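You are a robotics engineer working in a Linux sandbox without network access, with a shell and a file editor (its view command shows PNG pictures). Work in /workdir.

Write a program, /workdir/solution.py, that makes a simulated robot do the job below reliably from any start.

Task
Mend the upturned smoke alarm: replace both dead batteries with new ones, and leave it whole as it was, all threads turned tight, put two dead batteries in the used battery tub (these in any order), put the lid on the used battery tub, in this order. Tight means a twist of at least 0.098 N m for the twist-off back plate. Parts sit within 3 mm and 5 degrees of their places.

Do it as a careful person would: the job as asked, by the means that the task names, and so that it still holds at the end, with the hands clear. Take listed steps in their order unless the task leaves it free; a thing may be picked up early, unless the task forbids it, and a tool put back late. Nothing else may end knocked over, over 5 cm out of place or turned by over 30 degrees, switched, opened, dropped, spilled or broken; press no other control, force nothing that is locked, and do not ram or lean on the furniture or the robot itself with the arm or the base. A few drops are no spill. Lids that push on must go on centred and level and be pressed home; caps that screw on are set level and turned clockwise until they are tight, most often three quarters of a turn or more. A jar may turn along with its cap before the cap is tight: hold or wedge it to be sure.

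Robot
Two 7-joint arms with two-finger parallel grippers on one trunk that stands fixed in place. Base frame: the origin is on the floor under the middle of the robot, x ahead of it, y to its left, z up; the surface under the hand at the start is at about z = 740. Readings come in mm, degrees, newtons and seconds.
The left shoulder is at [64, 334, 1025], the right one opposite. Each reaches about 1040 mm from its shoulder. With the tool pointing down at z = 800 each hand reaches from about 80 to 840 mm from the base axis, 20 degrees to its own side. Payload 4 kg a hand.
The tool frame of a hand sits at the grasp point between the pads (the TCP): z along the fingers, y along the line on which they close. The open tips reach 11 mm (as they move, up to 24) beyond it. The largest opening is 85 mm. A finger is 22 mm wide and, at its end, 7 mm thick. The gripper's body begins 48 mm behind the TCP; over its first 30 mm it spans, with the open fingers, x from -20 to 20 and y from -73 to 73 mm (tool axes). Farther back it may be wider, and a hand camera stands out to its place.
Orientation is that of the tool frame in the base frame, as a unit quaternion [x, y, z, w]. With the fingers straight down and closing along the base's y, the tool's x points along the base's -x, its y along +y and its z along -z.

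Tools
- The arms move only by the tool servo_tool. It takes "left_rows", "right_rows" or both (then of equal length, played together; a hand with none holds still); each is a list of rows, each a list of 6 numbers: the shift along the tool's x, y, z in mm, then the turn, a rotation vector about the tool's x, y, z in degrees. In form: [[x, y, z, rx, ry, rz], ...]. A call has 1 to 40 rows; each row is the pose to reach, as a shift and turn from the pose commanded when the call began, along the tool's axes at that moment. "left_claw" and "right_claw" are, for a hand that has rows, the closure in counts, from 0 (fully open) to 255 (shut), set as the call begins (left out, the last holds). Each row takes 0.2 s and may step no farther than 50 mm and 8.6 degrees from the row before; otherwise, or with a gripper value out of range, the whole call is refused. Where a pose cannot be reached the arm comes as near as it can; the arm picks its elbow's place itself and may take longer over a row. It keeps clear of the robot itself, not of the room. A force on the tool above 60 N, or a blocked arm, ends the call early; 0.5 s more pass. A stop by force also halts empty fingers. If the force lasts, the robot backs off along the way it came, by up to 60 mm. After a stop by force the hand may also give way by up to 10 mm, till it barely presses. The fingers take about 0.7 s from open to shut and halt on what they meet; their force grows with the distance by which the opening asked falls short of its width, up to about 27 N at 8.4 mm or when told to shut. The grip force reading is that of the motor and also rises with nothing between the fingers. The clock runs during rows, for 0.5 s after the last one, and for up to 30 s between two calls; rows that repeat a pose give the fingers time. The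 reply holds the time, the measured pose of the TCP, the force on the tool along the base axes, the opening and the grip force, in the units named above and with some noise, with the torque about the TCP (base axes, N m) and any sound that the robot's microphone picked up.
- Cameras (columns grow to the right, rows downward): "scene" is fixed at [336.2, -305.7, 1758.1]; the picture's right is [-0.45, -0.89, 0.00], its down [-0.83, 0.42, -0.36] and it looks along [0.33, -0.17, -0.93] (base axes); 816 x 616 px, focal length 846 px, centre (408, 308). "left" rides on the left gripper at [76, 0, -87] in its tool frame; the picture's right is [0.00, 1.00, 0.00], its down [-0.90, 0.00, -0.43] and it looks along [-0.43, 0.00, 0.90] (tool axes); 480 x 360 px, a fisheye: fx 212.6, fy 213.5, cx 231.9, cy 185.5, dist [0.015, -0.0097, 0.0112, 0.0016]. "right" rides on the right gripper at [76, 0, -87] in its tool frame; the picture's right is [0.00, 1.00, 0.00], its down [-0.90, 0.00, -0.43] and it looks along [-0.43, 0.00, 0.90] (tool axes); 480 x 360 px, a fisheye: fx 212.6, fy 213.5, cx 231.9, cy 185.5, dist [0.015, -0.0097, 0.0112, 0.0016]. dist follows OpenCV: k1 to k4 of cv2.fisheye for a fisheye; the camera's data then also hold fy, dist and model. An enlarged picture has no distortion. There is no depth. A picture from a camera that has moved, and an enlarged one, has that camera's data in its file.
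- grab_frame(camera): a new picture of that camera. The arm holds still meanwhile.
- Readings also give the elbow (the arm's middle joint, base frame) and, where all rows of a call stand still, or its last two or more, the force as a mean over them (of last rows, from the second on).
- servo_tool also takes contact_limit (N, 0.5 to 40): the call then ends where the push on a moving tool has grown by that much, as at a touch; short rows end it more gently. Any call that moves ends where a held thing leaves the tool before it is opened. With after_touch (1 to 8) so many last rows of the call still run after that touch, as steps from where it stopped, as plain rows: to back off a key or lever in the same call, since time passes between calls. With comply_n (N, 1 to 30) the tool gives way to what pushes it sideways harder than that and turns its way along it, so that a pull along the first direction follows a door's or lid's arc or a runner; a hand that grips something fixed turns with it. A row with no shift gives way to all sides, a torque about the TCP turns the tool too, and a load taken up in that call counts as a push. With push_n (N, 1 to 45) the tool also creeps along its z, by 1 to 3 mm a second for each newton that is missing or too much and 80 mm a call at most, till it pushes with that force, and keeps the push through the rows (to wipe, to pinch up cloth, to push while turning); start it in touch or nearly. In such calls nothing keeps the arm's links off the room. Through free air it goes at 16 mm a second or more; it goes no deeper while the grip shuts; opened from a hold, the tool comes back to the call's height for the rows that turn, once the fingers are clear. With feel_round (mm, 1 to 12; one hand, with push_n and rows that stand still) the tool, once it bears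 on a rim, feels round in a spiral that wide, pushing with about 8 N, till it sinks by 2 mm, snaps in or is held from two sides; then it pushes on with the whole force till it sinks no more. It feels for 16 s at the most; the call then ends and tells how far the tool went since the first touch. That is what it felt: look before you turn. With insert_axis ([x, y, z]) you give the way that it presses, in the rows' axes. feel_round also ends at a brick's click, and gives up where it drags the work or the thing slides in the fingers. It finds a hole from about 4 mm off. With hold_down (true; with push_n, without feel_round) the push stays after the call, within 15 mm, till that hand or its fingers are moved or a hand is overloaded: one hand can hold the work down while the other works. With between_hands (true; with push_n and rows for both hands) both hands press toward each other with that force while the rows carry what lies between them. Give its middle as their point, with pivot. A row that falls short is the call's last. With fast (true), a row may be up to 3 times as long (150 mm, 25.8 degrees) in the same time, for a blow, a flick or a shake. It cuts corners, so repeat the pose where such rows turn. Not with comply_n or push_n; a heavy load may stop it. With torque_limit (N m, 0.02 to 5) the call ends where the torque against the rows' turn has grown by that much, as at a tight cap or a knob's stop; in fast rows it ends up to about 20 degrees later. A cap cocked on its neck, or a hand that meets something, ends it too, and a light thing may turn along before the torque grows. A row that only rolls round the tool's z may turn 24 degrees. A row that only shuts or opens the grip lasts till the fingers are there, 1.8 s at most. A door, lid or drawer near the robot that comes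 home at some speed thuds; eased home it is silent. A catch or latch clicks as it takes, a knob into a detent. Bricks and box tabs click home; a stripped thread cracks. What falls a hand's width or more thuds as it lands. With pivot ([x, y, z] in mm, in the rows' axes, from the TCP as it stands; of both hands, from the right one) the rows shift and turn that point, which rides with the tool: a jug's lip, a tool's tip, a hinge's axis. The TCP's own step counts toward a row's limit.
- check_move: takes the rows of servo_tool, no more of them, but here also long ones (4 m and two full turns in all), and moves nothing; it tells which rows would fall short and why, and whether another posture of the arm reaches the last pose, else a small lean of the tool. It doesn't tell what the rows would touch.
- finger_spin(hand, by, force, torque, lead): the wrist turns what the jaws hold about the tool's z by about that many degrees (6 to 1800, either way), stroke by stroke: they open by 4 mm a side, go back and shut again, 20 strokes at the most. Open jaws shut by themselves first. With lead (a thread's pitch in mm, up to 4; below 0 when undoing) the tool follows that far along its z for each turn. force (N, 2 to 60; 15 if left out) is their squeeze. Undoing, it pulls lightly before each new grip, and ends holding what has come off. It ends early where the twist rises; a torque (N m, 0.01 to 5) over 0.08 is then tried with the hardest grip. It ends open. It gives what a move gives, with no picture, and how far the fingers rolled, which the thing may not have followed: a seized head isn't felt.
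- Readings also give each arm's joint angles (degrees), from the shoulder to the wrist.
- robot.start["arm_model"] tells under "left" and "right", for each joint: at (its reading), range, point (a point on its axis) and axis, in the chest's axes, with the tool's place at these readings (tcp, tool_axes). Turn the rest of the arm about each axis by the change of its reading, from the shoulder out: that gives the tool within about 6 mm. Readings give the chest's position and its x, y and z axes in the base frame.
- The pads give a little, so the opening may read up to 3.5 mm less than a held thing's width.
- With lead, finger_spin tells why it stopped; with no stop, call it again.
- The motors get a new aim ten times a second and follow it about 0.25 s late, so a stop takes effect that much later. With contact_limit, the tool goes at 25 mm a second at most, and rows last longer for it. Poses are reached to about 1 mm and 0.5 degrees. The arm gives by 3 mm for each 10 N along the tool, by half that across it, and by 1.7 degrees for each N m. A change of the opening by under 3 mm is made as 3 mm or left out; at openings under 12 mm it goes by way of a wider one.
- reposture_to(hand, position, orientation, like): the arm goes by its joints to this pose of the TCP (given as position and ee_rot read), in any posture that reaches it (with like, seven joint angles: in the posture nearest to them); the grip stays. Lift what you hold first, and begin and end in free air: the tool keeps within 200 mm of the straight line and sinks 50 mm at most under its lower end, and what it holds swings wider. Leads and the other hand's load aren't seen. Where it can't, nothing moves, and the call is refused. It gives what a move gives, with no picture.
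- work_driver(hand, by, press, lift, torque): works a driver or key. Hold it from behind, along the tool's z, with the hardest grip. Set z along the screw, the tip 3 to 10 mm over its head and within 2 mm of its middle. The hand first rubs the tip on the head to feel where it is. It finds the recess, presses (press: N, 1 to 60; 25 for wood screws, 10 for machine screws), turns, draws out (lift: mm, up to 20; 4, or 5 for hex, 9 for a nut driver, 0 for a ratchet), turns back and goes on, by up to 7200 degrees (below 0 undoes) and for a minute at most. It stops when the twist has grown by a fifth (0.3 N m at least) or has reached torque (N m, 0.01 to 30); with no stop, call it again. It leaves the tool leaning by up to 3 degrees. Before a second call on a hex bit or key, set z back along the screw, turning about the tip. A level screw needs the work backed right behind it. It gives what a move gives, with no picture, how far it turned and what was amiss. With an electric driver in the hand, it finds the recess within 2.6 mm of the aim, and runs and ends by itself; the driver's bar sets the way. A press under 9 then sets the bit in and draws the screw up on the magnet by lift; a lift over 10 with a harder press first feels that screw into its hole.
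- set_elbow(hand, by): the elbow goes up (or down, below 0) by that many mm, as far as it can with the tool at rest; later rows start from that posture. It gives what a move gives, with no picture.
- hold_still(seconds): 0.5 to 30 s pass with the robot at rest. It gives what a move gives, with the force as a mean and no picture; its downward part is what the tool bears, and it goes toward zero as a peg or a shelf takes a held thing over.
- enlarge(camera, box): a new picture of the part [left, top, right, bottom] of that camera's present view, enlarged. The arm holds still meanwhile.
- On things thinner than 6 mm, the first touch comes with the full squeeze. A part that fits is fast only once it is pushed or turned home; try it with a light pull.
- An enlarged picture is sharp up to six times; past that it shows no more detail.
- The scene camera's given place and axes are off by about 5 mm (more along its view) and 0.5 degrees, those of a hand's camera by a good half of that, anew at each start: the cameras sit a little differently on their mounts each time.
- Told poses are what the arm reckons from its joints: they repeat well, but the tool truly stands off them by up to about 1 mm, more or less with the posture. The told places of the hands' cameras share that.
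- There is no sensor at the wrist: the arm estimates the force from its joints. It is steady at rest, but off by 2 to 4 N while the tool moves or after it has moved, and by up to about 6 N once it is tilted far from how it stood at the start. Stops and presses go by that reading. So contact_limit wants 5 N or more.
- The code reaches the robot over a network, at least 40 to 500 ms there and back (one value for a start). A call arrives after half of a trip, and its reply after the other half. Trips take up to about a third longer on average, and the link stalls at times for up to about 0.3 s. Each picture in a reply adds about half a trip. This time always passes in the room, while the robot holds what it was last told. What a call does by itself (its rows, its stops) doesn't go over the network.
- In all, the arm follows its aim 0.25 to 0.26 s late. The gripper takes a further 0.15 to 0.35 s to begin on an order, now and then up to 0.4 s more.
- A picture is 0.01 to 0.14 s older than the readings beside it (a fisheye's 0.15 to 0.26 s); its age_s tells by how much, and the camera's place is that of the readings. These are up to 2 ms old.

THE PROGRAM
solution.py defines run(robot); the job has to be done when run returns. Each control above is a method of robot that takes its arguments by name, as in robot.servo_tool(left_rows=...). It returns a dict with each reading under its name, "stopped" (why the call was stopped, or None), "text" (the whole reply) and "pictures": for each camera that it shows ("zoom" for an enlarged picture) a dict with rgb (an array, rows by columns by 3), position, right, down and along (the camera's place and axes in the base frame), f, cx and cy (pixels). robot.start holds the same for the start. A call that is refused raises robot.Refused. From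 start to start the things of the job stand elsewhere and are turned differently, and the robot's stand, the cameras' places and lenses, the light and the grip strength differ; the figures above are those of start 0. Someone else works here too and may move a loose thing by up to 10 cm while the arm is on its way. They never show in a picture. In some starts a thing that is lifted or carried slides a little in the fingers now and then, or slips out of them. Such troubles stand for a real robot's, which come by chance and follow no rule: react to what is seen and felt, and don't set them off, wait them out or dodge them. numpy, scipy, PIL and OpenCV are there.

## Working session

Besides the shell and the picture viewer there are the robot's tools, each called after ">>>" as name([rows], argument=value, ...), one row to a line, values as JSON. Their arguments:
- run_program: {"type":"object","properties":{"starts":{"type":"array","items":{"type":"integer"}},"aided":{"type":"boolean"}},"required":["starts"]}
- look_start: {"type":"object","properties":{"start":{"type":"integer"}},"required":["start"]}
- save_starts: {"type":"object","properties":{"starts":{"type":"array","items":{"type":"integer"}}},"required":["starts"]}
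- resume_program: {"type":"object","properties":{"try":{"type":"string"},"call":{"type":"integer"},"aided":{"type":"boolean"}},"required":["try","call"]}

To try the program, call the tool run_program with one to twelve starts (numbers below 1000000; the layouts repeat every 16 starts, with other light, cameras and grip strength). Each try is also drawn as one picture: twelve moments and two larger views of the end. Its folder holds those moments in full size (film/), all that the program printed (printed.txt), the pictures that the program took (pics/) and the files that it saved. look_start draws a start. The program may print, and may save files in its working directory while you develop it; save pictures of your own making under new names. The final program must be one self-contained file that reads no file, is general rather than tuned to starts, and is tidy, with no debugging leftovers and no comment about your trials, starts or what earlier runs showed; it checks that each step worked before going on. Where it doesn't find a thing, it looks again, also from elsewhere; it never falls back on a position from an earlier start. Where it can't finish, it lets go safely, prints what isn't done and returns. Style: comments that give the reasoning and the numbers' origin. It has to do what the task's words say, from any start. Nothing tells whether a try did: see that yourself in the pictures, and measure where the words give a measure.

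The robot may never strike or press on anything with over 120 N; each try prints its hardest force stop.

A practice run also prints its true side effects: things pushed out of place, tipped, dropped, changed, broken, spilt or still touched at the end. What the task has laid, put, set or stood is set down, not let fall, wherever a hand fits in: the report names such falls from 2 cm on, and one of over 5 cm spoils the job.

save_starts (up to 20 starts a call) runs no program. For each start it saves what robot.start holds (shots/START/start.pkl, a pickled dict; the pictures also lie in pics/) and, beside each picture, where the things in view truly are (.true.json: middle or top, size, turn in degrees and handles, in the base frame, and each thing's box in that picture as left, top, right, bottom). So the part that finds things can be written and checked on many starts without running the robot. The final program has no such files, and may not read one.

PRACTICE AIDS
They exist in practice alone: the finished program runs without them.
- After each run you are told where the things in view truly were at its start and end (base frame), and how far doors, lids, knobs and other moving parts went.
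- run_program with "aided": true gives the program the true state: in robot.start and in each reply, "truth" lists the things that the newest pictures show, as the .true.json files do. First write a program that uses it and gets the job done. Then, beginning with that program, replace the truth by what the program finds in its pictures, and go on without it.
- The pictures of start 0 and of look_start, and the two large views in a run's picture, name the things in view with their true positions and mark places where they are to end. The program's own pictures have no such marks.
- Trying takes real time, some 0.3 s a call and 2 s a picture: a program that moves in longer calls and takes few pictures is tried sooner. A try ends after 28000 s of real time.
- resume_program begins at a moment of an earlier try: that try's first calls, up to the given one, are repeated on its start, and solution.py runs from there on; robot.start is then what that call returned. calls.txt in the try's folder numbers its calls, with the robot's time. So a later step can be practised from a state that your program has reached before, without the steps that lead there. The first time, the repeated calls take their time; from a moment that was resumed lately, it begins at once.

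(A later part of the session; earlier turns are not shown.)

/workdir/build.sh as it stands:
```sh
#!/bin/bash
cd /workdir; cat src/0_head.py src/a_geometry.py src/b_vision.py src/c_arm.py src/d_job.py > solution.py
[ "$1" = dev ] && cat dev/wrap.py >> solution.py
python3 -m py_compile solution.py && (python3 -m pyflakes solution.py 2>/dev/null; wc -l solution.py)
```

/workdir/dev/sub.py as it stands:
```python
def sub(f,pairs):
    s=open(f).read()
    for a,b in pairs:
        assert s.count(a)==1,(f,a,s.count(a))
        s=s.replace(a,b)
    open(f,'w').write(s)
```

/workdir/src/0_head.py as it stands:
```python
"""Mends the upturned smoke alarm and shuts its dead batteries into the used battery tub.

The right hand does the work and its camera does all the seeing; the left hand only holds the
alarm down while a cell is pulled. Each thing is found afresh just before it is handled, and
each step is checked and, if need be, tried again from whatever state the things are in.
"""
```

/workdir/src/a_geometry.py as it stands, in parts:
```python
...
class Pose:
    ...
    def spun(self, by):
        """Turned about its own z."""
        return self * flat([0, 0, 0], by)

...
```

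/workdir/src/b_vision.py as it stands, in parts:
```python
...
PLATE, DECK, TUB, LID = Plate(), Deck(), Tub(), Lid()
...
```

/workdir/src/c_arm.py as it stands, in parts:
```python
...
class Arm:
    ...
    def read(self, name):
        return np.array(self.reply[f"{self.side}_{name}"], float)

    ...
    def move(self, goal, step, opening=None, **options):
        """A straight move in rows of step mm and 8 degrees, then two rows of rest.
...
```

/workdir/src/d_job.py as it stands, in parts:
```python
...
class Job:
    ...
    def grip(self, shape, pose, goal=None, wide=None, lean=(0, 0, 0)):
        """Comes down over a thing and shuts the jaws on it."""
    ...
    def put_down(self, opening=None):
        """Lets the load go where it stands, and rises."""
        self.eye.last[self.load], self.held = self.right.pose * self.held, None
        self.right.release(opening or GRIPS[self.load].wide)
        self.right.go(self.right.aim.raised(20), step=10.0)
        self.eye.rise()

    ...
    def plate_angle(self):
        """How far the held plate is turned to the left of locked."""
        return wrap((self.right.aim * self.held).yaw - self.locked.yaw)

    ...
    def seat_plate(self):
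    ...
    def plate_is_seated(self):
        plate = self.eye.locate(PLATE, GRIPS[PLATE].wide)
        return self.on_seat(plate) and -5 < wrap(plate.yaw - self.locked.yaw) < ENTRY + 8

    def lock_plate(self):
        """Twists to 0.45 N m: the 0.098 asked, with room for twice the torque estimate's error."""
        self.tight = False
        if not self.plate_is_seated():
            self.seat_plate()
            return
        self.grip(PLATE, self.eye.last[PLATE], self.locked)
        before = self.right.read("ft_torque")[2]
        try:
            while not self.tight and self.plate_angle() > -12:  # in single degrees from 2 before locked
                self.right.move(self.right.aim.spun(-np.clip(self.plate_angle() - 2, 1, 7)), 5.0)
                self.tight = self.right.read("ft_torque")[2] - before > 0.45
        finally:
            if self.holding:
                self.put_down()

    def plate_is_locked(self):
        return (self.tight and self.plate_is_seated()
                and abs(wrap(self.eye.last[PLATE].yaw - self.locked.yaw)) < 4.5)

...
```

>>> run_program(starts=[33,0], aided=true)

```text
start 33: the program ran to its end; ended at 449 s after 258 calls; force stops 0; side effects: none; picture: runs/023_start33/film.png
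truly, at the start (base frame, mm): fresh battery middle [583.0, -548.0, 751.0], turned -97.0 degrees; fresh battery middle [631.0, -555.0, 751.0], turned 83.0 degrees; twist-off back plate middle [650.0, -420.0, 795.0], turned -90.0 degrees; dead battery middle [665.0, -421.0, 783.0], turned -90.0 degrees; used battery tub top [573.0, -245.0, 744.0], turned -117.0 degrees; used battery tub middle [573.0, -245.0, 758.0], turned -117.0 degrees; orange terminal plug middle [546.0, -41.0, 756.0], turned -90.0 degrees; white terminal plug middle [546.0, 11.0, 756.0], turned -90.0 degrees; yellow terminal plug middle [546.0, -93.0, 756.0], turned -90.0 degrees; blue terminal plug middle [546.0, 63.0, 756.0], turned -90.0 degrees; red fuse carrier middle [604.0, -41.0, 756.0], turned -90.0 degrees; grey relay middle [604.0, 11.0, 758.0], turned -90.0 degrees; red fuse carrier middle [604.0, -93.0, 756.0], turned -90.0 degrees; grey relay middle [604.0, 63.0, 758.0], turned -90.0 degrees; small clear tray middle [607.0, -551.0, 746.0], turned -97.0 degrees; upturned smoke alarm middle [650.0, -420.0, 771.0], turned -90.0 degrees
truly, at the end (base frame, mm): fresh battery middle [665.0, -421.0, 783.0], turned -91.0 degrees; fresh battery middle [636.0, -420.0, 783.0], turned -91.0 degrees; twist-off back plate middle [650.0, -420.0, 795.0], turned -92.0 degrees; used battery tub top [574.0, -246.0, 744.0], turned -117.0 degrees; used battery tub middle [574.0, -246.0, 758.0], turned -117.0 degrees; green tub lid middle [574.0, -246.0, 773.0], turned -117.0 degrees; yellow terminal plug middle [546.0, -93.0, 756.0], turned -90.0 degrees; red fuse carrier middle [604.0, -93.0, 756.0], turned -90.0 degrees; upturned smoke alarm middle [650.0, -420.0, 771.0], turned -91.0 degrees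; wing nut middle [662.0, -93.0, 755.0], turned -90.0 degrees; orange terminal plug middle [546.0, -41.0, 756.0], turned -90.0 degrees; red fuse carrier middle [604.0, -41.0, 756.0], turned -90.0 degrees; brass thumb nut middle [662.0, -41.0, 753.0], turned -90.0 degrees; display unit middle [733.0, -67.0, 757.0], turned -90.0 degrees; dark parts holder middle [645.0, -15.0, 748.0], turned -90.0 degrees; grey relay middle [604.0, 11.0, 758.0], turned -90.0 degrees
The job is done.

start 0: the program ran to its end; ended at 393 s after 252 calls; force stops 0; side effects: none; picture: runs/023_start0/film.png
truly, at the start (base frame, mm): fresh battery middle [664.0, -638.0, 751.0], turned -53.0 degrees; fresh battery middle [702.0, -610.0, 751.0], turned 127.0 degrees; twist-off back plate middle [700.0, -420.0, 795.0], turned -90.0 degrees; dead battery middle [715.0, -421.0, 783.0], turned -90.0 degrees; used battery tub top [693.0, -233.0, 744.0], turned 92.0 degrees; used battery tub middle [693.0, -233.0, 758.0], turned 92.0 degrees; small clear tray middle [683.0, -624.0, 746.0], turned -53.0 degrees; upturned smoke alarm middle [700.0, -420.0, 771.0], turned -90.0 degrees; white terminal plug middle [596.0, 11.0, 756.0], turned -90.0 degrees; orange terminal plug middle [596.0, -41.0, 756.0], turned -90.0 degrees; blue terminal plug middle [596.0, 63.0, 756.0], turned -90.0 degrees; yellow terminal plug middle [596.0, -93.0, 756.0], turned -90.0 degrees; grey relay middle [654.0, 11.0, 758.0], turned -90.0 degrees; red fuse carrier middle [654.0, -41.0, 756.0], turned -90.0 degrees; grey relay middle [654.0, 63.0, 758.0], turned -90.0 degrees; red fuse carrier middle [654.0, -93.0, 756.0], turned -90.0 degrees
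truly, at the end (base frame, mm): fresh battery middle [715.0, -421.0, 783.0], turned -91.0 degrees; fresh battery middle [686.0, -420.0, 783.0], turned -91.0 degrees; twist-off back plate middle [700.0, -420.0, 795.0], turned -92.0 degrees; used battery tub top [695.0, -233.0, 744.0], turned 92.0 degrees; used battery tub middle [695.0, -233.0, 758.0], turned 92.0 degrees; green tub lid middle [695.0, -233.0, 773.0], turned -88.0 degrees; wing nut middle [712.0, -93.0, 755.0], turned -90.0 degrees; red fuse carrier middle [654.0, -93.0, 756.0], turned -90.0 degrees; upturned smoke alarm middle [700.0, -420.0, 771.0], turned -92.0 degrees; yellow terminal plug middle [596.0, -93.0, 756.0], turned -90.0 degrees; display unit middle [783.0, -67.0, 757.0], turned -90.0 degrees; brass thumb nut middle [712.0, -41.0, 753.0], turned -90.0 degrees; red fuse carrier middle [654.0, -41.0, 756.0], turned -90.0 degrees; orange terminal plug middle [596.0, -41.0, 756.0], turned -90.0 degrees; dark parts holder middle [695.0, -15.0, 748.0], turned -90.0 degrees; brass thumb nut middle [712.0, 11.0, 753.0], turned -90.0 degrees
The job is done.
```

```bash
cd /workdir && L=runs/023_start33/log.txt; a=$(grep -n "> seat_plate" $L | head -1 | cut -d: -f1); sed -n "$a,\$p" $L | cut -c1-165 | sed 's/(right hand): the force.*/STOP/; s/{.*}//' | grep -v "inspect\|view"; cat runs/023_start33/printed.txt; echo; grep "held\|TROUBLE\|<  lower" runs/023_start0/log.txt | cut -c1-130
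```

```text
> seat_plate
> locate back plate 63.00
      #178 t315 r [ 510.6 -329.9  850.2] y90.3 F [ 0.2 -0.5 -0.9] Tz -0.08 op 44.9   
    fit back plate 1 [ 511.6 -420.   744.9] y90.3 l[0. 0.] q0.96  TRUE d=[0.6 0.  0.9] dy=-179.7 tilt 0
      #180 t317 r [ 511.7 -419.5  849.9] y90.3 F [ 0.3  1.2 -0.4] Tz 0.07 op 62.9   
    fit back plate 2 [ 511.6 -419.9  745.1] y-89.7 l[-0.1  0.1] q0.98  TRUE d=[0.6 0.1 1.1] dy=0.3 tilt 0
<  locate [ 511.6 -419.9  745.1] y-89.7 l[-0.1  0.1]
> grip back plate [ 511.6 -419.9  745.1] y-89.7 l[-0.1  0.1] [ 651.4 -419.3  795.9] y-59.5 l[0. 0.]
      #182 t321 r [ 511.7 -419.4  849.8] y90.3 F [ 0.3  1.2 -0.4] Tz 0.08 op 62.9   
      #183 t323 r [ 511.2 -419.9  780.4] y90.3 F [-1.2 -0.6  0.4] Tz -0.28 op 62.9   
> feel [ 511.6 -419.9  762.3] y90.3 l[0. 0.] 2.00
      #184 t326 r [ 512.  -420.3  761.9] y90.3 F [ 0.6 -1.3  0.3] Tz 0.19 op 62.9   
<  feel -0.37
      #185 t327 r [ 512.  -420.3  762.1] y90.3 F [ 0.5 -1.2  0.4] Tz 0.19 op 54.1   
   held [  0.3   0.  -17. ] y180.0 l[0.  0.2]  TRUE d=[1.  0.1 1.1] dy=0.3 tilt 0
      #186 t330 r [ 511.5 -420.6  849.8] y90.3 F [ 0.8  0.3 -0.5] Tz -0.26 op 54.1   
      #187 t332 r [ 651.6 -419.9  850.6] y120.3 F [-1.9  0.1  0. ] Tz -0.11 op 54.1   
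      #188 t333 r [ 651.2 -419.2  824.2] y120.3 F [ 0.  -1.4 -0.6] Tz -0.01 op 54.1   
> see_load
    fit back plate 1 [ 651.5 -419.   807.3] y-59.7 l[-0.1 -0.2] q1.00  TRUE d=[0.5 0.  1.3] dy=0.3 tilt 0
    fit back plate 1 [ 651.5 -419.1  807.2] y-59.7 l[-0.8 -0.6] q0.77  TRUE d=[ 0.5 -0.1  1.2] dy=0.3 tilt 0
    fit back plate 1 [ 652.7 -421.1  804.9] y-59.7 l[1.3 0.6] q0.38  TRUE d=[ 1.7 -2.1 -1.1] dy=0.3 tilt 0
    fit back plate 1 [ 649.2 -415.5  808. ] y-59.7 l[1.7 0.9] q0.30  TRUE d=[-1.8  3.5  2. ] dy=0.3 tilt 0
<  see_load 
   held [  0.1  -0.3 -16.9] y-180.0 l[0.  0.3]  TRUE d=[0.5 0.  1.3] dy=0.3 tilt 0
    fit rim 1 [ 651.4 -419.2  790.5] y-89.5 l[0. 0.] q0.47  TRUE d=[ 0.4 -0.2 19.5] dy=0.5 tilt 0
      #190 t335 r [ 651.2 -419.3  820.3] y120.7 F [-0.7 -1.6 -0.6] Tz -0.07 op 54.1   
> lower [ 651.4 -419.2  795.9] y-59.5 l[0. 0.] 2
> feel [ 651.2 -419.4  804.8] y120.5 l[0.2 0.1] 10
      #191 t337 r [ 651.4 -419.7  813.1] y120.7 F [ 0.3 -1.3  1.4] Tz -0.05 op 54.1  STOP
<  feel 8.29
<  lower 0.29
> put_down
      #192 t338 r [ 651.4 -419.7  813.1] y120.7 F [ 0.4 -1.2  1.2] Tz -0.05 op 54.1   
      #193 t340 r [ 651.4 -419.7  813.1] y120.7 F [ 0.5 -1.1  1. ] Tz -0.04 op 63.2   
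      #194 t341 r [ 651.4 -419.7  813.2] y120.7 F [ 0.6 -1.2  1.1] Tz -0.03 op 63.2   
      #195 t343 r [ 651.6 -419.6  833. ] y120.7 F [-0.3  0.4 -0.1] Tz -0.22 op 63.2   
      #196 t344 r [ 651.8 -419.7  850.2] y120.7 F [-0.4  0.  -1.6] Tz -0.22 op 63.2   
> plate_is_seated
> locate back plate 63.00
      #197 t346 r [ 605.8 -342.2  850. ] y120.7 F [-0.2 -0.7 -0.5] Tz -0.04 op 45.2   
    fit back plate 1 [ 651.3 -419.5  795.9] y120.8 l[0. 0.] q0.80  TRUE d=[0.3 0.5 0.9] dy=179.8 tilt 0
      #199 t348 r [ 650.8 -419.7  849.4] y120.7 F [-0.8 -0.3  1.5] Tz -0.04 op 63.2   
    fit back plate 2 [ 651.2 -419.3  796.3] y-59.2 l[-0.1  0.1] q0.87  TRUE d=[0.2 0.7 1.3] dy=-0.2 tilt 0
<  locate [ 651.2 -419.3  796.3] y-59.2 l[-0.1  0.1]
<  plate_is_seated True
> lock_plate
> plate_is_seated
> locate back plate 63.00
      #201 t352 r [ 605.8 -342.3  850.8] y120.7 F [-0.3  0.  -2.1] Tz -0.1 op 45.2   
    fit back plate 1 [ 651.6 -419.6  795.9] y120.8 l[0. 0.] q0.82  TRUE d=[0.6 0.4 0.9] dy=179.8 tilt 0
      #203 t355 r [ 651.5 -419.6  849.6] y120.7 F [-0.7  0.3  1.4] Tz -0.07 op 63.2   
    fit back plate 2 [ 651.4 -419.7  796.1] y-59.1 l[ 0.1 -0.1] q0.90  TRUE d=[0.4 0.3 1.1] dy=-0.1 tilt 0
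<  locate [ 651.4 -419.7  796.1] y-59.1 l[ 0.1 -0.1]
<  plate_is_seated True
> grip back plate [ 651.4 -419.7  796.1] y-59.1 l[ 0.1 -0.1] [ 650.8 -419.7  795.9] y-89.9 l[0. 0.]
      #205 t359 r [ 651.4 -419.5  849.5] y121.2 F [-1.   1.   1.4] Tz -0.09 op 63.2   
      #206 t360 r [ 651.4 -419.9  831.3] y120.7 F [ 0.4  0.  -1.2] Tz -0.03 op 63.2   
> feel [ 651.4 -419.7  813.2] y120.9 l[0. 0.] 2.00
      #207 t363 r [ 652.2 -419.6  813. ] y121.1 F [0.9 0.  0.7] Tz -0.02 op 63.2   
<  feel -0.21
      #208 t365 r [ 651.1 -419.6  813.6] y121.1 F [ 0.1 -2.4  0.4] Tz -0.02 op 54.1   
   held [ -0.3   0.  -17.5] y180.0 l[0.  0.2]  TRUE d=[0.2 0.2 1.1] dy=0.1 tilt 0
      #209 t366 r [ 651.4 -419.8  813.6] y114.0 F [-1.7 -0.6  1. ] Tz 0.04 op 54.1   
      #210 t368 r [ 651.4 -419.8  813.6] y107.0 F [-2.5 -1.2  0.5] Tz 0.02 op 54.1   
      #211 t369 r [ 651.3 -419.8  813.6] y99.8 F [-2.5 -1.4  0.2] Tz 0.05 op 54.1   
      #212 t370 r [ 651.2 -420.   813.5] y93.1 F [-2.2 -2.   1.3] Tz 0.03 op 54.1   
      #213 t372 r [ 651.3 -419.9  813.6] y92.1 F [-3.1 -0.9  1.9] Tz 0.15 op 54.1   
      #214 t373 r [ 651.1 -420.   813.5] y91.1 F [-2.7 -1.   1.2] Tz 0.05 op 54.1   
      #215 t374 r [ 651.2 -420.   813.5] y90.2 F [-2.3 -0.2 -0.4] Tz 0.04 op 54.1   
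      #216 t376 r [ 651.2 -420.1  813.5] y89.0 F [-3.  -1.5  1.4] Tz -0.08 op 54.1   
      #217 t377 r [ 651.2 -420.   813.6] y88.4 F [-3.1 -1.5  1.3] Tz 0.07 op 54.1   
      #218 t378 r [ 650.6 -420.3  813.5] y88.1 F [-4.2 -2.4  1.9] Tz 0.46 op 54.1   
> put_down
      #219 t380 r [ 650.7 -420.2  813.6] y88.2 F [-1.  -0.8  0.7] Tz -0.11 op 54.1   
      #220 t381 r [ 650.7 -420.2  813.6] y88.2 F [-0.4 -0.2  0.6] Tz -0.2 op 63.2   
      #221 t382 r [ 650.7 -420.3  813.5] y88.2 F [-0.4 -0.3  0.6] Tz -0.18 op 63.2   
      #222 t384 r [ 651.  -419.9  833.9] y88.2 F [0.2 0.9 0.4] Tz -0.15 op 63.2   
      #223 t386 r [ 651.  -420.3  850. ] y88.2 F [ 0.9  1.1 -1. ] Tz -0.19 op 63.2   
> plate_is_locked
> plate_is_seated
> locate back plate 63.00
      #224 t387 r [ 653.5 -330.4  849.6] y88.1 F [ 0.2 -0.9 -0.3] Tz -0.03 op 45.2   
    fit back plate 1 [ 650.8 -419.8  795.9] y88.4 l[0. 0.] q0.94  TRUE d=[0.8 0.2 0.9] dy=-179.6 tilt 0
      #226 t390 r [ 651.2 -419.7  849.9] y88.1 F [0.  0.3 0.3] Tz -0.09 op 63.2   
    fit back plate 2 [ 650.7 -419.7  796. ] y-91.6 l[-0.1 -0. ] q0.96  TRUE d=[0.7 0.3 1. ] dy=0.4 tilt 0
<  locate [ 650.7 -419.7  796. ] y-91.6 l[-0.1 -0. ]
<  plate_is_seated True
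<  plate_is_locked True
> close_tub
> locate lid 72.00
      #228 t399 r [ 659.9 -170.   850.1] y121.7 F [-1.2  0.5 -0.4] Tz -0.02 op 45.2   
    fit lid 1 [ 709.2 -246.8  750.9] y122.7 l[0. 0.] q0.76  TRUE d=[0.2 0.2 5.9] dy=-179.3 tilt 0
      #230 t402 r [ 708.9 -247.5  849.6] y122.9 F [-1.6  1.   0.3] Tz -0.08 op 72.1   
    fit lid 2 [ 709.1 -246.7  751.2] y122.7 l[-0.4 -0.1] q0.86  TRUE d=[0.1 0.3 6.2] dy=-179.3 tilt 0
<  locate [ 709.1 -246.7  751.2] y122.7 l[-0.4 -0.1]
> grip lid [ 709.1 -246.7  751.2] y122.7 l[-0.4 -0.1]
      #232 t406 r [ 709.6 -245.9  849.6] y122.9 F [-1.1 -0.2  0.6] Tz -0.15 op 72.1   
      #233 t408 r [ 709.3 -246.9  779.5] y122.4 F [ 0.8 -1.4 -0.5] Tz -0.19 op 72.1   
> feel [ 709.1 -246.7  761.6] y122.7 l[0. 0.] 2.00
      #234 t410 r [ 708.9 -246.8  762.2] y122.9 F [-0.2  0.   3.2] Tz 0.03 op 72.1   
<  feel 0.55
      #235 t412 r [ 709.2 -246.9  762.5] y122.9 F [-0.3  0.   5.7] Tz 0.01 op 58.1   
   held [  0.3   0.  -11.3] y0.0 l[0. 0.]  TRUE d=[0.1 0.3 6.2] dy=-179.1 tilt 0
      #236 t414 r [ 709.1 -247.3  850.3] y122.9 F [-0.1  0.6 -0.2] Tz -0.37 op 58.1   
      #237 t417 r [ 614.6 -165.6  850.3] y63.3 F [-1.5 -1.4  0.8] Tz -0.26 op 58.1   
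    fit tub 1 [ 574.2 -245.8  775.1] y63.1 l[0. 0.] q0.96  TRUE d=[ 0.2  0.2 17.1] dy=-179.9 tilt 0
      #239 t420 r [ 574.2 -245.9  849.7] y62.9 F [-0.1 -0.4 -0.2] Tz -0.17 op 58.1   
      #240 t422 r [ 573.7 -245.8  809.4] y62.9 F [-0.7 -0.5  1.2] Tz -0.04 op 58.1   
> see_load
    fit lid 1 [ 574.7 -245.2  797.7] y62.9 l[ 0.3 -0. ] q0.90  TRUE d=[0.7 0.8 4.7] dy=179.9 tilt 0
    fit lid 1 [ 574.7 -245.2  797.4] y62.9 l[-0.1  0.1] q0.81  TRUE d=[0.7 0.8 4.4] dy=179.9 tilt 0
    fit lid 1 [ 571.6 -251.1  797.6] y62.9 l[0. 0.] q0.61  TRUE d=[-2.4 -5.1  4.6] dy=179.9 tilt 0
    fit lid 1 [ 575.9 -242.7  797.7] y62.9 l[ 0.2 -0.1] q0.65  TRUE d=[1.9 3.3 4.7] dy=179.9 tilt 0
<  see_load 
   held [  1.   -0.6 -11.7] y-0.1 l[ 0.  -0.3]  TRUE d=[0.7 0.8 4.7] dy=179.9 tilt 0
      #242 t423 r [ 573.3 -246.2  802.7] y63.4 F [-0.9 -1.2  1.7] Tz 0.09 op 58.1   
> lower [ 574.2 -245.8  778.4] y63.1 l[0. 0.] 3
> feel [ 573.3 -246.4  782.1] y63.2 l[-0.2  0.1] 11
      #243 t426 r [ 573.2 -246.5  791.6] y63.4 F [ 0.1 -0.7  2.3] Tz 0.14 op 58.1  STOP
<  feel 9.52
<  lower 1.52
> press
      #244 t427 r [ 573.4 -246.3  791.3] y63.4 F [-0.3 -0.8  4.9] Tz 0.16 op 58.1   
      #245 t428 r [ 573.4 -246.2  791.3] y63.4 F [ 0.2 -0.5  6.5] Tz 0.15 op 58.1   
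      #246 t430 r [ 573.7 -246.2  791.1] y63.4 F [-1.1 -0.7  9.1] Tz 0.1 op 58.1   
      #247 t431 r [ 574.1 -245.9  790.9] y63.3 F [-1.1 -0.7 11.6] Tz 0.14 op 58.1   
      #248 t432 r [ 573.8 -246.2  790.1] y63.3 F [-1.8 -0.7 12.6] Tz 0.15 op 58.1   heard: snap
<  press True
> put_down
      #249 t434 r [ 574.  -246.1  790.2] y63.2 F [1.2 0.  3.4] Tz 0.09 op 58.1   
      #250 t435 r [ 573.9 -245.9  789.5] y63.2 F [-0.4 -0.5  0.6] Tz -0.09 op 71.7   
      #251 t437 r [ 574.  -245.9  789.6] y63.2 F [-0.4 -0.5  0.7] Tz -0.1 op 71.7   
      #252 t438 r [ 573.8 -246.2  809.8] y63.2 F [-0.2 -0.6 -0.4] Tz -0.06 op 71.7   
      #253 t440 r [ 574.1 -246.1  849.7] y63.2 F [ 0.  -0.4 -0.1] Tz -0.01 op 71.7   
> tub_is_closed
> locate lid 72.00
      #254 t442 r [ 615.5 -165.4  849.2] y63.2 F [ 0.3 -1.1  0.7] Tz -0.03 op 44.9   
    fit lid 1 [ 574.5 -246.4  776.9] y63.1 l[0. 0.] q0.63  TRUE d=[ 0.5 -0.4  3.9] dy=-179.9 tilt 0
      #256 t444 r [ 574.  -245.8  849.7] y63.2 F [-0.3  0.9  0.9] Tz -0.14 op 71.7   
    fit lid 2 [ 574.8 -245.7  778.6] y63.1 l[-0.1  0. ] q0.88  TRUE d=[0.8 0.3 5.6] dy=-179.9 tilt 0
<  locate [ 574.8 -245.7  778.6] y63.1 l[-0.1  0. ]
<  tub_is_closed True
      #258 t449 r [ 574.5 -246.4  930.3] y63.2 F [ 0.4 -0.3 -0.7] Tz -0.22 op 71.7   
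The job is done.

   held [ -0.3   0.  -17.3] y180.0 l[0.  0.2]  TRUE d=[0.3 1.  0.7] dy=0.0 tilt 0
<  lower 0.27
   held [  0.4   0.  -20.1] y180.0 l[0.  0.1]  TRUE d=[ 0.1  0.9 -0.2] dy=-0.3 tilt 0
<  lower -0.13
   held [  0.5   0.  -20.2] y180.0 l[0.  0.1]  TRUE d=[ 0.3  1.1 -0.2] dy=-0.4 tilt 0
<  lower 13.83
   held [  0.1   0.  -20.4] y0.0 l[ 0.  -0.1]  TRUE d=[ 1.4  1.  -1.4] dy=-0.2 tilt 0
   held [ -0.2  -0.  -19.7] y0.0 l[-0.  -3.1]  TRUE d=[-0.2  0.6 -0.3] dy=-0.4 tilt 7
<  lower -0.12
   held [  0.8   0.  -20.7] y180.0 l[0.  0.1]  TRUE d=[ 0.1  0.7 -1.4] dy=-0.4 tilt 0
   held [  1.3   0.1 -20.3] y180.0 l[ 0.  -0.5]  TRUE d=[ 0.2  1.4 -1.1] dy=-0.5 tilt 4
<  lower -0.39
   held [  0.4   0.  -18. ] y180.0 l[ 0. -0.]  TRUE d=[-0.4  0.3  0.2] dy=-0.2 tilt 0
   held [  0.3   0.1 -17.5] y-180.0 l[ 0. -0.]  TRUE d=[-0.5 -0.1  0.1] dy=-0.1 tilt 0
<  lower 0.14
   held [  0.4   0.  -17.3] y180.0 l[0.  0.3]  TRUE d=[-0.   0.7  1.4] dy=-0.3 tilt 0
   held [ -0.1   0.  -10.4] y0.0 l[0.  0.3]  TRUE d=[0.7 1.1 5.7] dy=-179.7 tilt 0
   held [  0.   -0.  -10.7] y-0.0 l[ 0.1 -0.4]  TRUE d=[0.2 0.4 5.1] dy=-179.5 tilt 2
<  lower 1.09
```

View /workdir/runs/023_start33/film.png

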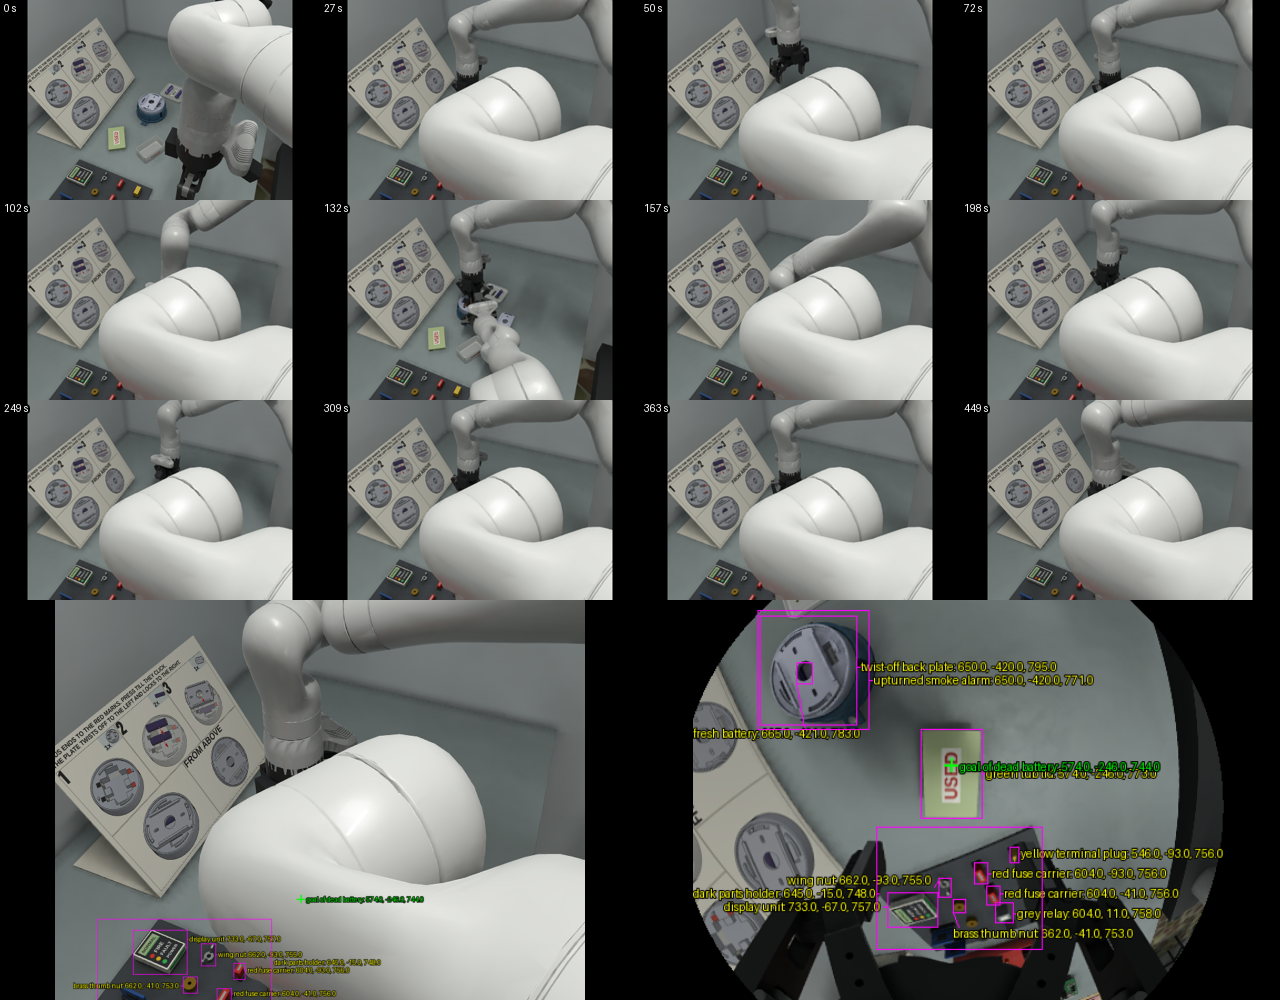

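```bash
cd /workdir && tail -1 runs/023_start33/log.txt runs/023_start0/log.txt 2>/dev/null || tail -qn1 runs/023_start*/log.txt; python3 - <<'E'
exec(open('dev/sub.py').read())
s=open('src/d_job.py').read()
a=s.index("    def lock_plate(self):"); b=s.index("    def plate_is_locked")
s=s[:a]+'''    def lock_plate(self):
        """Twists to 0.45 N m: the 0.098 asked, with room for twice the torque estimate's scatter."""
        self.tight = False
        if self.holding or not self.plate_is_seated():
            self.seat_plate()
        else:
            self.grip(PLATE, self.eye.last[PLATE], self.locked)
            try:
                twists = [self.right.read("ft_torque")[2]]
                while not self.tight and self.plate_angle() > -10:  # at the stop, 0.6 degrees add 0.3 N m
                    self.right.move(self.right.aim.spun(-np.clip(self.plate_angle() - 1, 0.6, 7)), 5.0)
                    twists.append(self.right.read("ft_torque")[2])
                    self.tight = twists[-1] - np.median(twists[:-1]) > 0.45
            finally:
                if self.holding:
                    self.put_down()

'''+s[b:]
open('src/d_job.py','w').write(s)
E
./build.sh dev; cat > dev/sum.sh <<'E'
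#!/bin/bash
for d in /workdir/runs/$1_start*; do echo "== $(basename $d) $(tail -n1 $d/log.txt)"; grep -h "TROUBLE\|Traceback\|Error" $d/log.txt | sort | uniq -c | cut -c1-140; grep -c "> survey" $d/log.txt | tr '\n' ' '; grep -c "> inspect" $d/log.txt | tr '\n' ' '; grep "<  lower" $d/log.txt | awk '{printf "%s ",$3}'; grep "table" $d/log.txt | cut -c1-16; done
E
chmod +x dev/sum.sh
```

```text
END calls 252 views 54 real 281
END calls 258 views 59 real 313
1207 solution.py
```

>>> run_program(starts=[34,35,36,37,38,39,40,41], aided=true)

```text
start 34: the program ran to its end; ended at 522 s after 260 calls; force stops 0; side effects: none; picture: runs/024_start34/film.png
truly, at the start (base frame, mm): fresh battery middle [640.0, -591.0, 751.0], turned -106.0 degrees; fresh battery middle [686.0, -605.0, 751.0], turned 74.0 degrees; twist-off back plate middle [750.0, -470.0, 795.0], turned -90.0 degrees; dead battery middle [764.0, -471.0, 783.0], turned -90.0 degrees; used battery tub top [622.0, -467.0, 744.0], turned 0.0 degrees; used battery tub middle [622.0, -467.0, 758.0], turned 0.0 degrees; blue terminal plug middle [646.0, 13.0, 756.0], turned -90.0 degrees; white terminal plug middle [646.0, -39.0, 756.0], turned -90.0 degrees; orange terminal plug middle [646.0, -91.0, 756.0], turned -90.0 degrees; yellow terminal plug middle [646.0, -143.0, 756.0], turned -90.0 degrees; grey relay middle [704.0, 13.0, 758.0], turned -90.0 degrees; grey relay middle [704.0, -39.0, 758.0], turned -90.0 degrees; red fuse carrier middle [704.0, -91.0, 756.0], turned -90.0 degrees
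truly, at the end (base frame, mm): fresh battery middle [764.0, -471.0, 783.0], turned -92.0 degrees; fresh battery middle [735.0, -470.0, 783.0], turned -91.0 degrees; twist-off back plate middle [750.0, -470.0, 795.0], turned -93.0 degrees; used battery tub top [623.0, -467.0, 744.0], turned 0.0 degrees; used battery tub middle [623.0, -467.0, 758.0], turned 0.0 degrees; green tub lid middle [623.0, -467.0, 773.0], turned 0.0 degrees; upturned smoke alarm middle [750.0, -470.0, 771.0], turned -92.0 degrees; small clear tray middle [663.0, -598.0, 746.0], turned -106.0 degrees; battery leaflet middle [971.0, -466.0, 873.0], turned -90.0 degrees; yellow terminal plug middle [646.0, -143.0, 756.0], turned -90.0 degrees; red fuse carrier middle [704.0, -143.0, 756.0], turned -90.0 degrees; wing nut middle [762.0, -143.0, 755.0], turned -90.0 degrees; blue terminal plug middle [646.0, 13.0, 756.0], turned -90.0 degrees; orange terminal plug middle [646.0, -91.0, 756.0], turned -90.0 degrees; white terminal plug middle [646.0, -39.0, 756.0], turned -90.0 degrees; red fuse carrier middle [704.0, -91.0, 756.0], turned -90.0 degrees
The job is done.

start 35: the program ran to its end; ended at 728 s after 721 calls; force stops 0; side effects: none; picture: runs/024_start35/film.png
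truly, at the start (base frame, mm): fresh battery middle [628.0, -616.0, 751.0], turned -76.0 degrees; fresh battery middle [674.0, -604.0, 751.0], turned 104.0 degrees; twist-off back plate middle [650.0, -420.0, 795.0], turned -90.0 degrees; dead battery middle [636.0, -421.0, 783.0], turned -90.0 degrees; dead battery middle [665.0, -421.0, 783.0], turned -90.0 degrees; used battery tub top [518.0, -431.0, 744.0], turned -148.0 degrees; used battery tub middle [518.0, -431.0, 758.0], turned -148.0 degrees; white terminal plug middle [546.0, 11.0, 756.0], turned -90.0 degrees; orange terminal plug middle [546.0, -41.0, 756.0], turned -90.0 degrees; blue terminal plug middle [546.0, 63.0, 756.0], turned -90.0 degrees; yellow terminal plug middle [546.0, -93.0, 756.0], turned -90.0 degrees; small clear tray middle [651.0, -610.0, 746.0], turned -76.0 degrees; upturned smoke alarm middle [650.0, -420.0, 771.0], turned -90.0 degrees; grey relay middle [604.0, 11.0, 758.0], turned -90.0 degrees; red fuse carrier middle [604.0, -41.0, 756.0], turned -90.0 degrees; grey relay middle [604.0, 63.0, 758.0], turned -90.0 degrees
truly, at the end (base frame, mm): fresh battery middle [628.0, -616.0, 751.0], turned -76.0 degrees; fresh battery middle [674.0, -604.0, 751.0], turned 104.0 degrees; twist-off back plate middle [552.0, -322.0, 744.0], turned -90.0 degrees; dead battery middle [519.0, -434.0, 751.0], turned 32.0 degrees; dead battery middle [511.0, -422.0, 751.0], turned 32.0 degrees; used battery tub top [518.0, -431.0, 744.0], turned -148.0 degrees; used battery tub middle [518.0, -431.0, 758.0], turned -148.0 degrees; upturned smoke alarm middle [651.0, -420.0, 771.0], turned -89.0 degrees; small clear tray middle [651.0, -610.0, 746.0], turned -76.0 degrees; battery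 leaflet middle [881.0, -382.0, 873.0], turned -93.0 degrees; green tub lid middle [657.0, -249.0, 745.0], turned -66.0 degrees; blue terminal plug middle [546.0, 63.0, 756.0], turned -90.0 degrees; white terminal plug middle [546.0, 11.0, 756.0], turned -90.0 degrees; orange terminal plug middle [546.0, -41.0, 756.0], turned -90.0 degrees; grey relay middle [604.0, 63.0, 758.0], turned -90.0 degrees; grey relay middle [604.0, 11.0, 758.0], turned -90.0 degrees
While trying to fit the first new battery: the new battery is nowhere to be seen
While trying to fit the first new battery: the new battery is nowhere to be seen
While trying to fit the first new battery: the new battery is nowhere to be seen
While trying to fit the first new battery: the new battery is nowhere to be seen
While trying to fit the first new battery: the new battery is nowhere to be seen
While trying to fit the first new battery: the new battery is nowhere to be seen
While trying to fit the first new battery: the new battery is nowhere to be seen
Not done: fit the first new battery; fit the second new battery; set the back plate on; twist the back plate tight; put the lid on the tub

start 36: the program ran to its end; ended at 389 s after 259 calls; force stops 0; side effects: none; picture: runs/024_start36/film.png
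truly, at the start (base frame, mm): fresh battery middle [674.0, -583.0, 751.0], turned -88.0 degrees; fresh battery middle [722.0, -582.0, 751.0], turned 92.0 degrees; twist-off back plate middle [650.0, -420.0, 795.0], turned -90.0 degrees; dead battery middle [664.0, -421.0, 783.0], turned -90.0 degrees; used battery tub top [554.0, -219.0, 744.0], turned 0.0 degrees; used battery tub middle [554.0, -219.0, 758.0], turned 0.0 degrees; yellow terminal plug middle [546.0, -93.0, 756.0], turned -90.0 degrees; orange terminal plug middle [546.0, -41.0, 756.0], turned -90.0 degrees; white terminal plug middle [546.0, 11.0, 756.0], turned -90.0 degrees; red fuse carrier middle [604.0, -93.0, 756.0], turned -90.0 degrees; red fuse carrier middle [604.0, -41.0, 756.0], turned -90.0 degrees; blue terminal plug middle [546.0, 63.0, 756.0], turned -90.0 degrees; grey relay middle [604.0, 11.0, 758.0], turned -90.0 degrees; upturned smoke alarm middle [650.0, -420.0, 771.0], turned -90.0 degrees; grey relay middle [604.0, 63.0, 758.0], turned -90.0 degrees; brass thumb nut middle [662.0, -41.0, 753.0], turned -90.0 degrees
truly, at the end (base frame, mm): fresh battery middle [664.0, -421.0, 783.0], turned -92.0 degrees; fresh battery middle [635.0, -420.0, 783.0], turned -92.0 degrees; twist-off back plate middle [650.0, -420.0, 795.0], turned -92.0 degrees; used battery tub top [555.0, -220.0, 744.0], turned 1.0 degrees; used battery tub middle [555.0, -220.0, 758.0], turned 1.0 degrees; green tub lid middle [555.0, -220.0, 773.0], turned 1.0 degrees; yellow terminal plug middle [546.0, -93.0, 756.0], turned -90.0 degrees; red fuse carrier middle [604.0, -93.0, 756.0], turned -90.0 degrees; wing nut middle [662.0, -93.0, 755.0], turned -90.0 degrees; orange terminal plug middle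 [546.0, -41.0, 756.0], turned -90.0 degrees; red fuse carrier middle [604.0, -41.0, 756.0], turned -90.0 degrees; upturned smoke alarm middle [650.0, -420.0, 771.0], turned -92.0 degrees; brass thumb nut middle [662.0, -41.0, 753.0], turned -90.0 degrees; white terminal plug middle [546.0, 11.0, 756.0], turned -90.0 degrees; display unit middle [733.0, -67.0, 757.0], turned -90.0 degrees; dark parts holder middle [645.0, -15.0, 748.0], turned -90.0 degrees
While trying to fit the first new battery: two pictures of the new battery don't agree
The job is done.

start 37: the program ran to its end; ended at 430 s after 274 calls; force stops 0; side effects: none; picture: runs/024_start37/film.png
truly, at the start (base frame, mm): fresh battery middle [634.0, -647.0, 751.0], turned -52.0 degrees; fresh battery middle [672.0, -617.0, 751.0], turned 128.0 degrees; twist-off back plate middle [650.0, -420.0, 795.0], turned -90.0 degrees; dead battery middle [665.0, -421.0, 783.0], turned -90.0 degrees; used battery tub top [408.0, -268.0, 744.0], turned -151.0 degrees; used battery tub middle [408.0, -268.0, 758.0], turned -151.0 degrees; orange terminal plug middle [546.0, -41.0, 756.0], turned -90.0 degrees; white terminal plug middle [546.0, 11.0, 756.0], turned -90.0 degrees; grey relay middle [604.0, 11.0, 758.0], turned -90.0 degrees; red fuse carrier middle [604.0, -41.0, 756.0], turned -90.0 degrees; yellow terminal plug middle [546.0, -93.0, 756.0], turned -90.0 degrees; blue terminal plug middle [546.0, 63.0, 756.0], turned -90.0 degrees; red fuse carrier middle [604.0, -93.0, 756.0], turned -90.0 degrees; grey relay middle [604.0, 63.0, 758.0], turned -90.0 degrees; brass thumb nut middle [662.0, -41.0, 753.0], turned -90.0 degrees; brass thumb nut middle [662.0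, 11.0, 753.0], turned -90.0 degrees
truly, at the end (base frame, mm): fresh battery middle [665.0, -421.0, 783.0], turned -92.0 degrees; fresh battery middle [636.0, -420.0, 783.0], turned -91.0 degrees; twist-off back plate middle [650.0, -420.0, 795.0], turned -93.0 degrees; used battery tub top [409.0, -269.0, 744.0], turned -152.0 degrees; used battery tub middle [409.0, -269.0, 758.0], turned -152.0 degrees; green tub lid middle [409.0, -269.0, 773.0], turned 28.0 degrees; yellow terminal plug middle [546.0, -93.0, 756.0], turned -90.0 degrees; red fuse carrier middle [604.0, -93.0, 756.0], turned -90.0 degrees; orange terminal plug middle [546.0, -41.0, 756.0], turned -90.0 degrees; upturned smoke alarm middle [650.0, -420.0, 771.0], turned -92.0 degrees; blue terminal plug middle [546.0, 63.0, 756.0], turned -90.0 degrees; white terminal plug middle [546.0, 11.0, 756.0], turned -90.0 degrees; red fuse carrier middle [604.0, -41.0, 756.0], turned -90.0 degrees; wing nut middle [662.0, -93.0, 755.0], turned -90.0 degrees; grey relay middle [604.0, 63.0, 758.0], turned -90.0 degrees; grey relay middle [604.0, 11.0, 758.0], turned -90.0 degrees
The job is done.

start 38: the program ran to its end; ended at 594 s after 362 calls; force stops 0; side effects: none; picture: runs/024_start38/film.png
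truly, at the start (base frame, mm): fresh battery middle [736.0, -563.0, 751.0], turned -85.0 degrees; fresh battery middle [784.0, -558.0, 751.0], turned 95.0 degrees; twist-off back plate middle [700.0, -420.0, 795.0], turned -90.0 degrees; dead battery middle [715.0, -421.0, 783.0], turned -90.0 degrees; used battery tub top [618.0, -231.0, 744.0], turned 24.0 degrees; used battery tub middle [618.0, -231.0, 758.0], turned 24.0 degrees; white terminal plug middle [596.0, 11.0, 756.0], turned -90.0 degrees; orange terminal plug middle [596.0, -41.0, 756.0], turned -90.0 degrees; blue terminal plug middle [596.0, 63.0, 756.0], turned -90.0 degrees; yellow terminal plug middle [596.0, -93.0, 756.0], turned -90.0 degrees; grey relay middle [654.0, 11.0, 758.0], turned -90.0 degrees; red fuse carrier middle [654.0, -41.0, 756.0], turned -90.0 degrees; grey relay middle [654.0, 63.0, 758.0], turned -90.0 degrees; red fuse carrier middle [654.0, -93.0, 756.0], turned -90.0 degrees; brass thumb nut middle [712.0, 11.0, 753.0], turned -90.0 degrees; brass thumb nut middle [712.0, -41.0, 753.0], turned -90.0 degrees
truly, at the end (base frame, mm): fresh battery middle [686.0, -420.0, 783.0], turned -92.0 degrees; fresh battery middle [715.0, -421.0, 783.0], turned -91.0 degrees; twist-off back plate middle [700.0, -420.0, 795.0], turned -93.0 degrees; used battery tub top [620.0, -231.0, 744.0], turned 24.0 degrees; used battery tub middle [620.0, -231.0, 758.0], turned 24.0 degrees; green tub lid middle [620.0, -231.0, 773.0], turned 24.0 degrees; yellow terminal plug middle [596.0, -93.0, 756.0], turned -90.0 degrees; red fuse carrier middle [654.0, -93.0, 756.0], turned -90.0 degrees; wing nut middle [712.0, -93.0, 755.0], turned -90.0 degrees; upturned smoke alarm middle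 [700.0, -420.0, 771.0], turned -91.0 degrees; orange terminal plug middle [596.0, -41.0, 756.0], turned -90.0 degrees; red fuse carrier middle [654.0, -41.0, 756.0], turned -90.0 degrees; brass thumb nut middle [712.0, -41.0, 753.0], turned -90.0 degrees; display unit middle [783.0, -67.0, 757.0], turned -90.0 degrees; dark parts holder middle [695.0, -15.0, 748.0], turned -90.0 degrees; grey relay middle [654.0, 11.0, 758.0], turned -90.0 degrees
While trying to fit the second new battery: the cell doesn't snap into its bay
While trying to fit the second new battery: the cell doesn't snap into its bay
The job is done.

start 39: the program ran to its end; ended at 491 s after 298 calls; force stops 0; side effects: none; picture: runs/024_start39/film.png
truly, at the start (base frame, mm): fresh battery middle [659.0, -625.0, 751.0], turned -92.0 degrees; fresh battery middle [707.0, -627.0, 751.0], turned 88.0 degrees; twist-off back plate middle [650.0, -420.0, 795.0], turned -90.0 degrees; dead battery middle [664.0, -421.0, 783.0], turned -90.0 degrees; used battery tub top [547.0, -574.0, 744.0], turned 89.0 degrees; used battery tub middle [547.0, -574.0, 758.0], turned 89.0 degrees; yellow terminal plug middle [546.0, -93.0, 756.0], turned -90.0 degrees; orange terminal plug middle [546.0, -41.0, 756.0], turned -90.0 degrees; white terminal plug middle [546.0, 11.0, 756.0], turned -90.0 degrees; red fuse carrier middle [604.0, -93.0, 756.0], turned -90.0 degrees; red fuse carrier middle [604.0, -41.0, 756.0], turned -90.0 degrees; blue terminal plug middle [546.0, 63.0, 756.0], turned -90.0 degrees; grey relay middle [604.0, 11.0, 758.0], turned -90.0 degrees; grey relay middle [604.0, 63.0, 758.0], turned -90.0 degrees; wing nut middle [662.0, -93.0, 755.0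], turned -90.0 degrees; brass thumb nut middle [662.0, -41.0, 753.0], turned -90.0 degrees
truly, at the end (base frame, mm): fresh battery middle [635.0, -420.0, 783.0], turned -91.0 degrees; fresh battery middle [664.0, -421.0, 783.0], turned -91.0 degrees; twist-off back plate middle [650.0, -420.0, 795.0], turned -92.0 degrees; used battery tub top [548.0, -575.0, 744.0], turned 89.0 degrees; used battery tub middle [548.0, -575.0, 758.0], turned 89.0 degrees; green tub lid middle [548.0, -575.0, 773.0], turned -91.0 degrees; small clear tray middle [682.0, -626.0, 746.0], turned -92.0 degrees; upturned smoke alarm middle [650.0, -420.0, 771.0], turned -91.0 degrees; blue terminal plug middle [546.0, 63.0, 756.0], turned -90.0 degrees; white terminal plug middle [546.0, 11.0, 756.0], turned -90.0 degrees; orange terminal plug middle [546.0, -41.0, 756.0], turned -90.0 degrees; battery leaflet middle [882.0, -454.0, 873.0], turned -93.0 degrees; grey relay middle [604.0, 63.0, 758.0], turned -90.0 degrees; grey relay middle [604.0, 11.0, 758.0], turned -90.0 degrees; yellow terminal plug middle [546.0, -93.0, 756.0], turned -90.0 degrees; red fuse carrier middle [604.0, -41.0, 756.0], turned -90.0 degrees
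While trying to fit the first new battery: the cell doesn't snap into its bay
While trying to fit the first new battery: the cell doesn't snap into its bay
The job is done.

start 40: the program ran to its end; ended at 536 s after 356 calls; force stops 0; side effects: none; picture: runs/024_start40/film.png
truly, at the start (base frame, mm): fresh battery middle [527.0, -602.0, 751.0], turned -100.0 degrees; fresh battery middle [575.0, -610.0, 751.0], turned 80.0 degrees; twist-off back plate middle [650.0, -420.0, 795.0], turned -90.0 degrees; dead battery middle [664.0, -421.0, 783.0], turned -90.0 degrees; used battery tub top [538.0, -235.0, 744.0], turned 165.0 degrees; used battery tub middle [538.0, -235.0, 758.0], turned 165.0 degrees; white terminal plug middle [546.0, 11.0, 756.0], turned -90.0 degrees; orange terminal plug middle [546.0, -41.0, 756.0], turned -90.0 degrees; blue terminal plug middle [546.0, 63.0, 756.0], turned -90.0 degrees; yellow terminal plug middle [546.0, -93.0, 756.0], turned -90.0 degrees; grey relay middle [604.0, 11.0, 758.0], turned -90.0 degrees; red fuse carrier middle [604.0, -41.0, 756.0], turned -90.0 degrees; grey relay middle [604.0, 63.0, 758.0], turned -90.0 degrees; red fuse carrier middle [604.0, -93.0, 756.0], turned -90.0 degrees; small clear tray middle [551.0, -606.0, 746.0], turned -100.0 degrees; dark parts holder middle [645.0, -15.0, 748.0], turned -90.0 degrees
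truly, at the end (base frame, mm): fresh battery middle [664.0, -421.0, 783.0], turned -91.0 degrees; fresh battery middle [635.0, -420.0, 783.0], turned -91.0 degrees; twist-off back plate middle [650.0, -420.0, 795.0], turned -93.0 degrees; used battery tub top [538.0, -235.0, 744.0], turned 165.0 degrees; used battery tub middle [538.0, -235.0, 758.0], turned 165.0 degrees; green tub lid middle [538.0, -235.0, 773.0], turned -15.0 degrees; yellow terminal plug middle [546.0, -93.0, 756.0], turned -90.0 degrees; red fuse carrier middle [604.0, -93.0, 756.0], turned -90.0 degrees; wing nut middle [662.0, -93.0, 755.0], turned -90.0 degrees; orange terminal plug middle [546.0, -41.0, 756.0], turned -90.0 degrees; upturned smoke alarm middle [650.0, -420.0, 771.0], turned -92.0 degrees; red fuse carrier middle [604.0, -41.0, 756.0], turned -90.0 degrees; brass thumb nut middle [662.0, -41.0, 753.0], turned -90.0 degrees; white terminal plug middle [546.0, 11.0, 756.0], turned -90.0 degrees; grey relay middle [604.0, 11.0, 758.0], turned -90.0 degrees; dark parts holder middle [645.0, -15.0, 748.0], turned -90.0 degrees
While trying to set the back plate on: it slipped out of the fingers
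The job is done.

start 41: the program ran to its end; ended at 492 s after 268 calls; force stops 0; side effects: none; picture: runs/024_start41/film.png
truly, at the start (base frame, mm): fresh battery middle [601.0, -551.0, 751.0], turned -121.0 degrees; fresh battery middle [642.0, -576.0, 751.0], turned 59.0 degrees; twist-off back plate middle [650.0, -420.0, 795.0], turned -90.0 degrees; dead battery middle [665.0, -421.0, 783.0], turned -90.0 degrees; used battery tub top [587.0, -230.0, 744.0], turned -167.0 degrees; used battery tub middle [587.0, -230.0, 758.0], turned -167.0 degrees; orange terminal plug middle [546.0, -41.0, 756.0], turned -90.0 degrees; yellow terminal plug middle [546.0, -93.0, 756.0], turned -90.0 degrees; white terminal plug middle [546.0, 11.0, 756.0], turned -90.0 degrees; blue terminal plug middle [546.0, 63.0, 756.0], turned -90.0 degrees; red fuse carrier middle [604.0, -41.0, 756.0], turned -90.0 degrees; red fuse carrier middle [604.0, -93.0, 756.0], turned -90.0 degrees; grey relay middle [604.0, 11.0, 758.0], turned -90.0 degrees; grey relay middle [604.0, 63.0, 758.0], turned -90.0 degrees; dark parts holder middle [645.0, -15.0, 748.0], turned -90.0 degrees; brass thumb nut middle [662.0, -41.0, 753.0], turned -90.0 degrees
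truly, at the end (base frame, mm): fresh battery middle [636.0, -420.0, 783.0], turned -91.0 degrees; fresh battery middle [665.0, -421.0, 783.0], turned -91.0 degrees; twist-off back plate middle [650.0, -420.0, 795.0], turned -93.0 degrees; dead battery middle [594.0, -245.0, 751.0], turned 13.0 degrees; used battery tub top [589.0, -229.0, 744.0], turned -167.0 degrees; used battery tub middle [589.0, -229.0, 758.0], turned -167.0 degrees; green tub lid middle [589.0, -229.0, 773.0], turned 13.0 degrees; red fuse carrier middle [604.0, -93.0, 756.0], turned -90.0 degrees; yellow terminal plug middle [546.0, -93.0, 756.0], turned -90.0 degrees; wing nut middle [662.0, -93.0, 755.0], turned -90.0 degrees; upturned smoke alarm middle [650.0, -420.0, 771.0], turned -92.0 degrees; red fuse carrier middle [604.0, -41.0, 756.0], turned -90.0 degrees; orange terminal plug middle [546.0, -41.0, 756.0], turned -90.0 degrees; brass thumb nut middle [662.0, -41.0, 753.0], turned -90.0 degrees; display unit middle [733.0, -67.0, 757.0], turned -90.0 degrees; dark parts holder middle [645.0, -15.0, 748.0], turned -90.0 degrees
While trying to fit the second new battery: the new battery doesn't sit as it should in the fingers
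The job is done.
```

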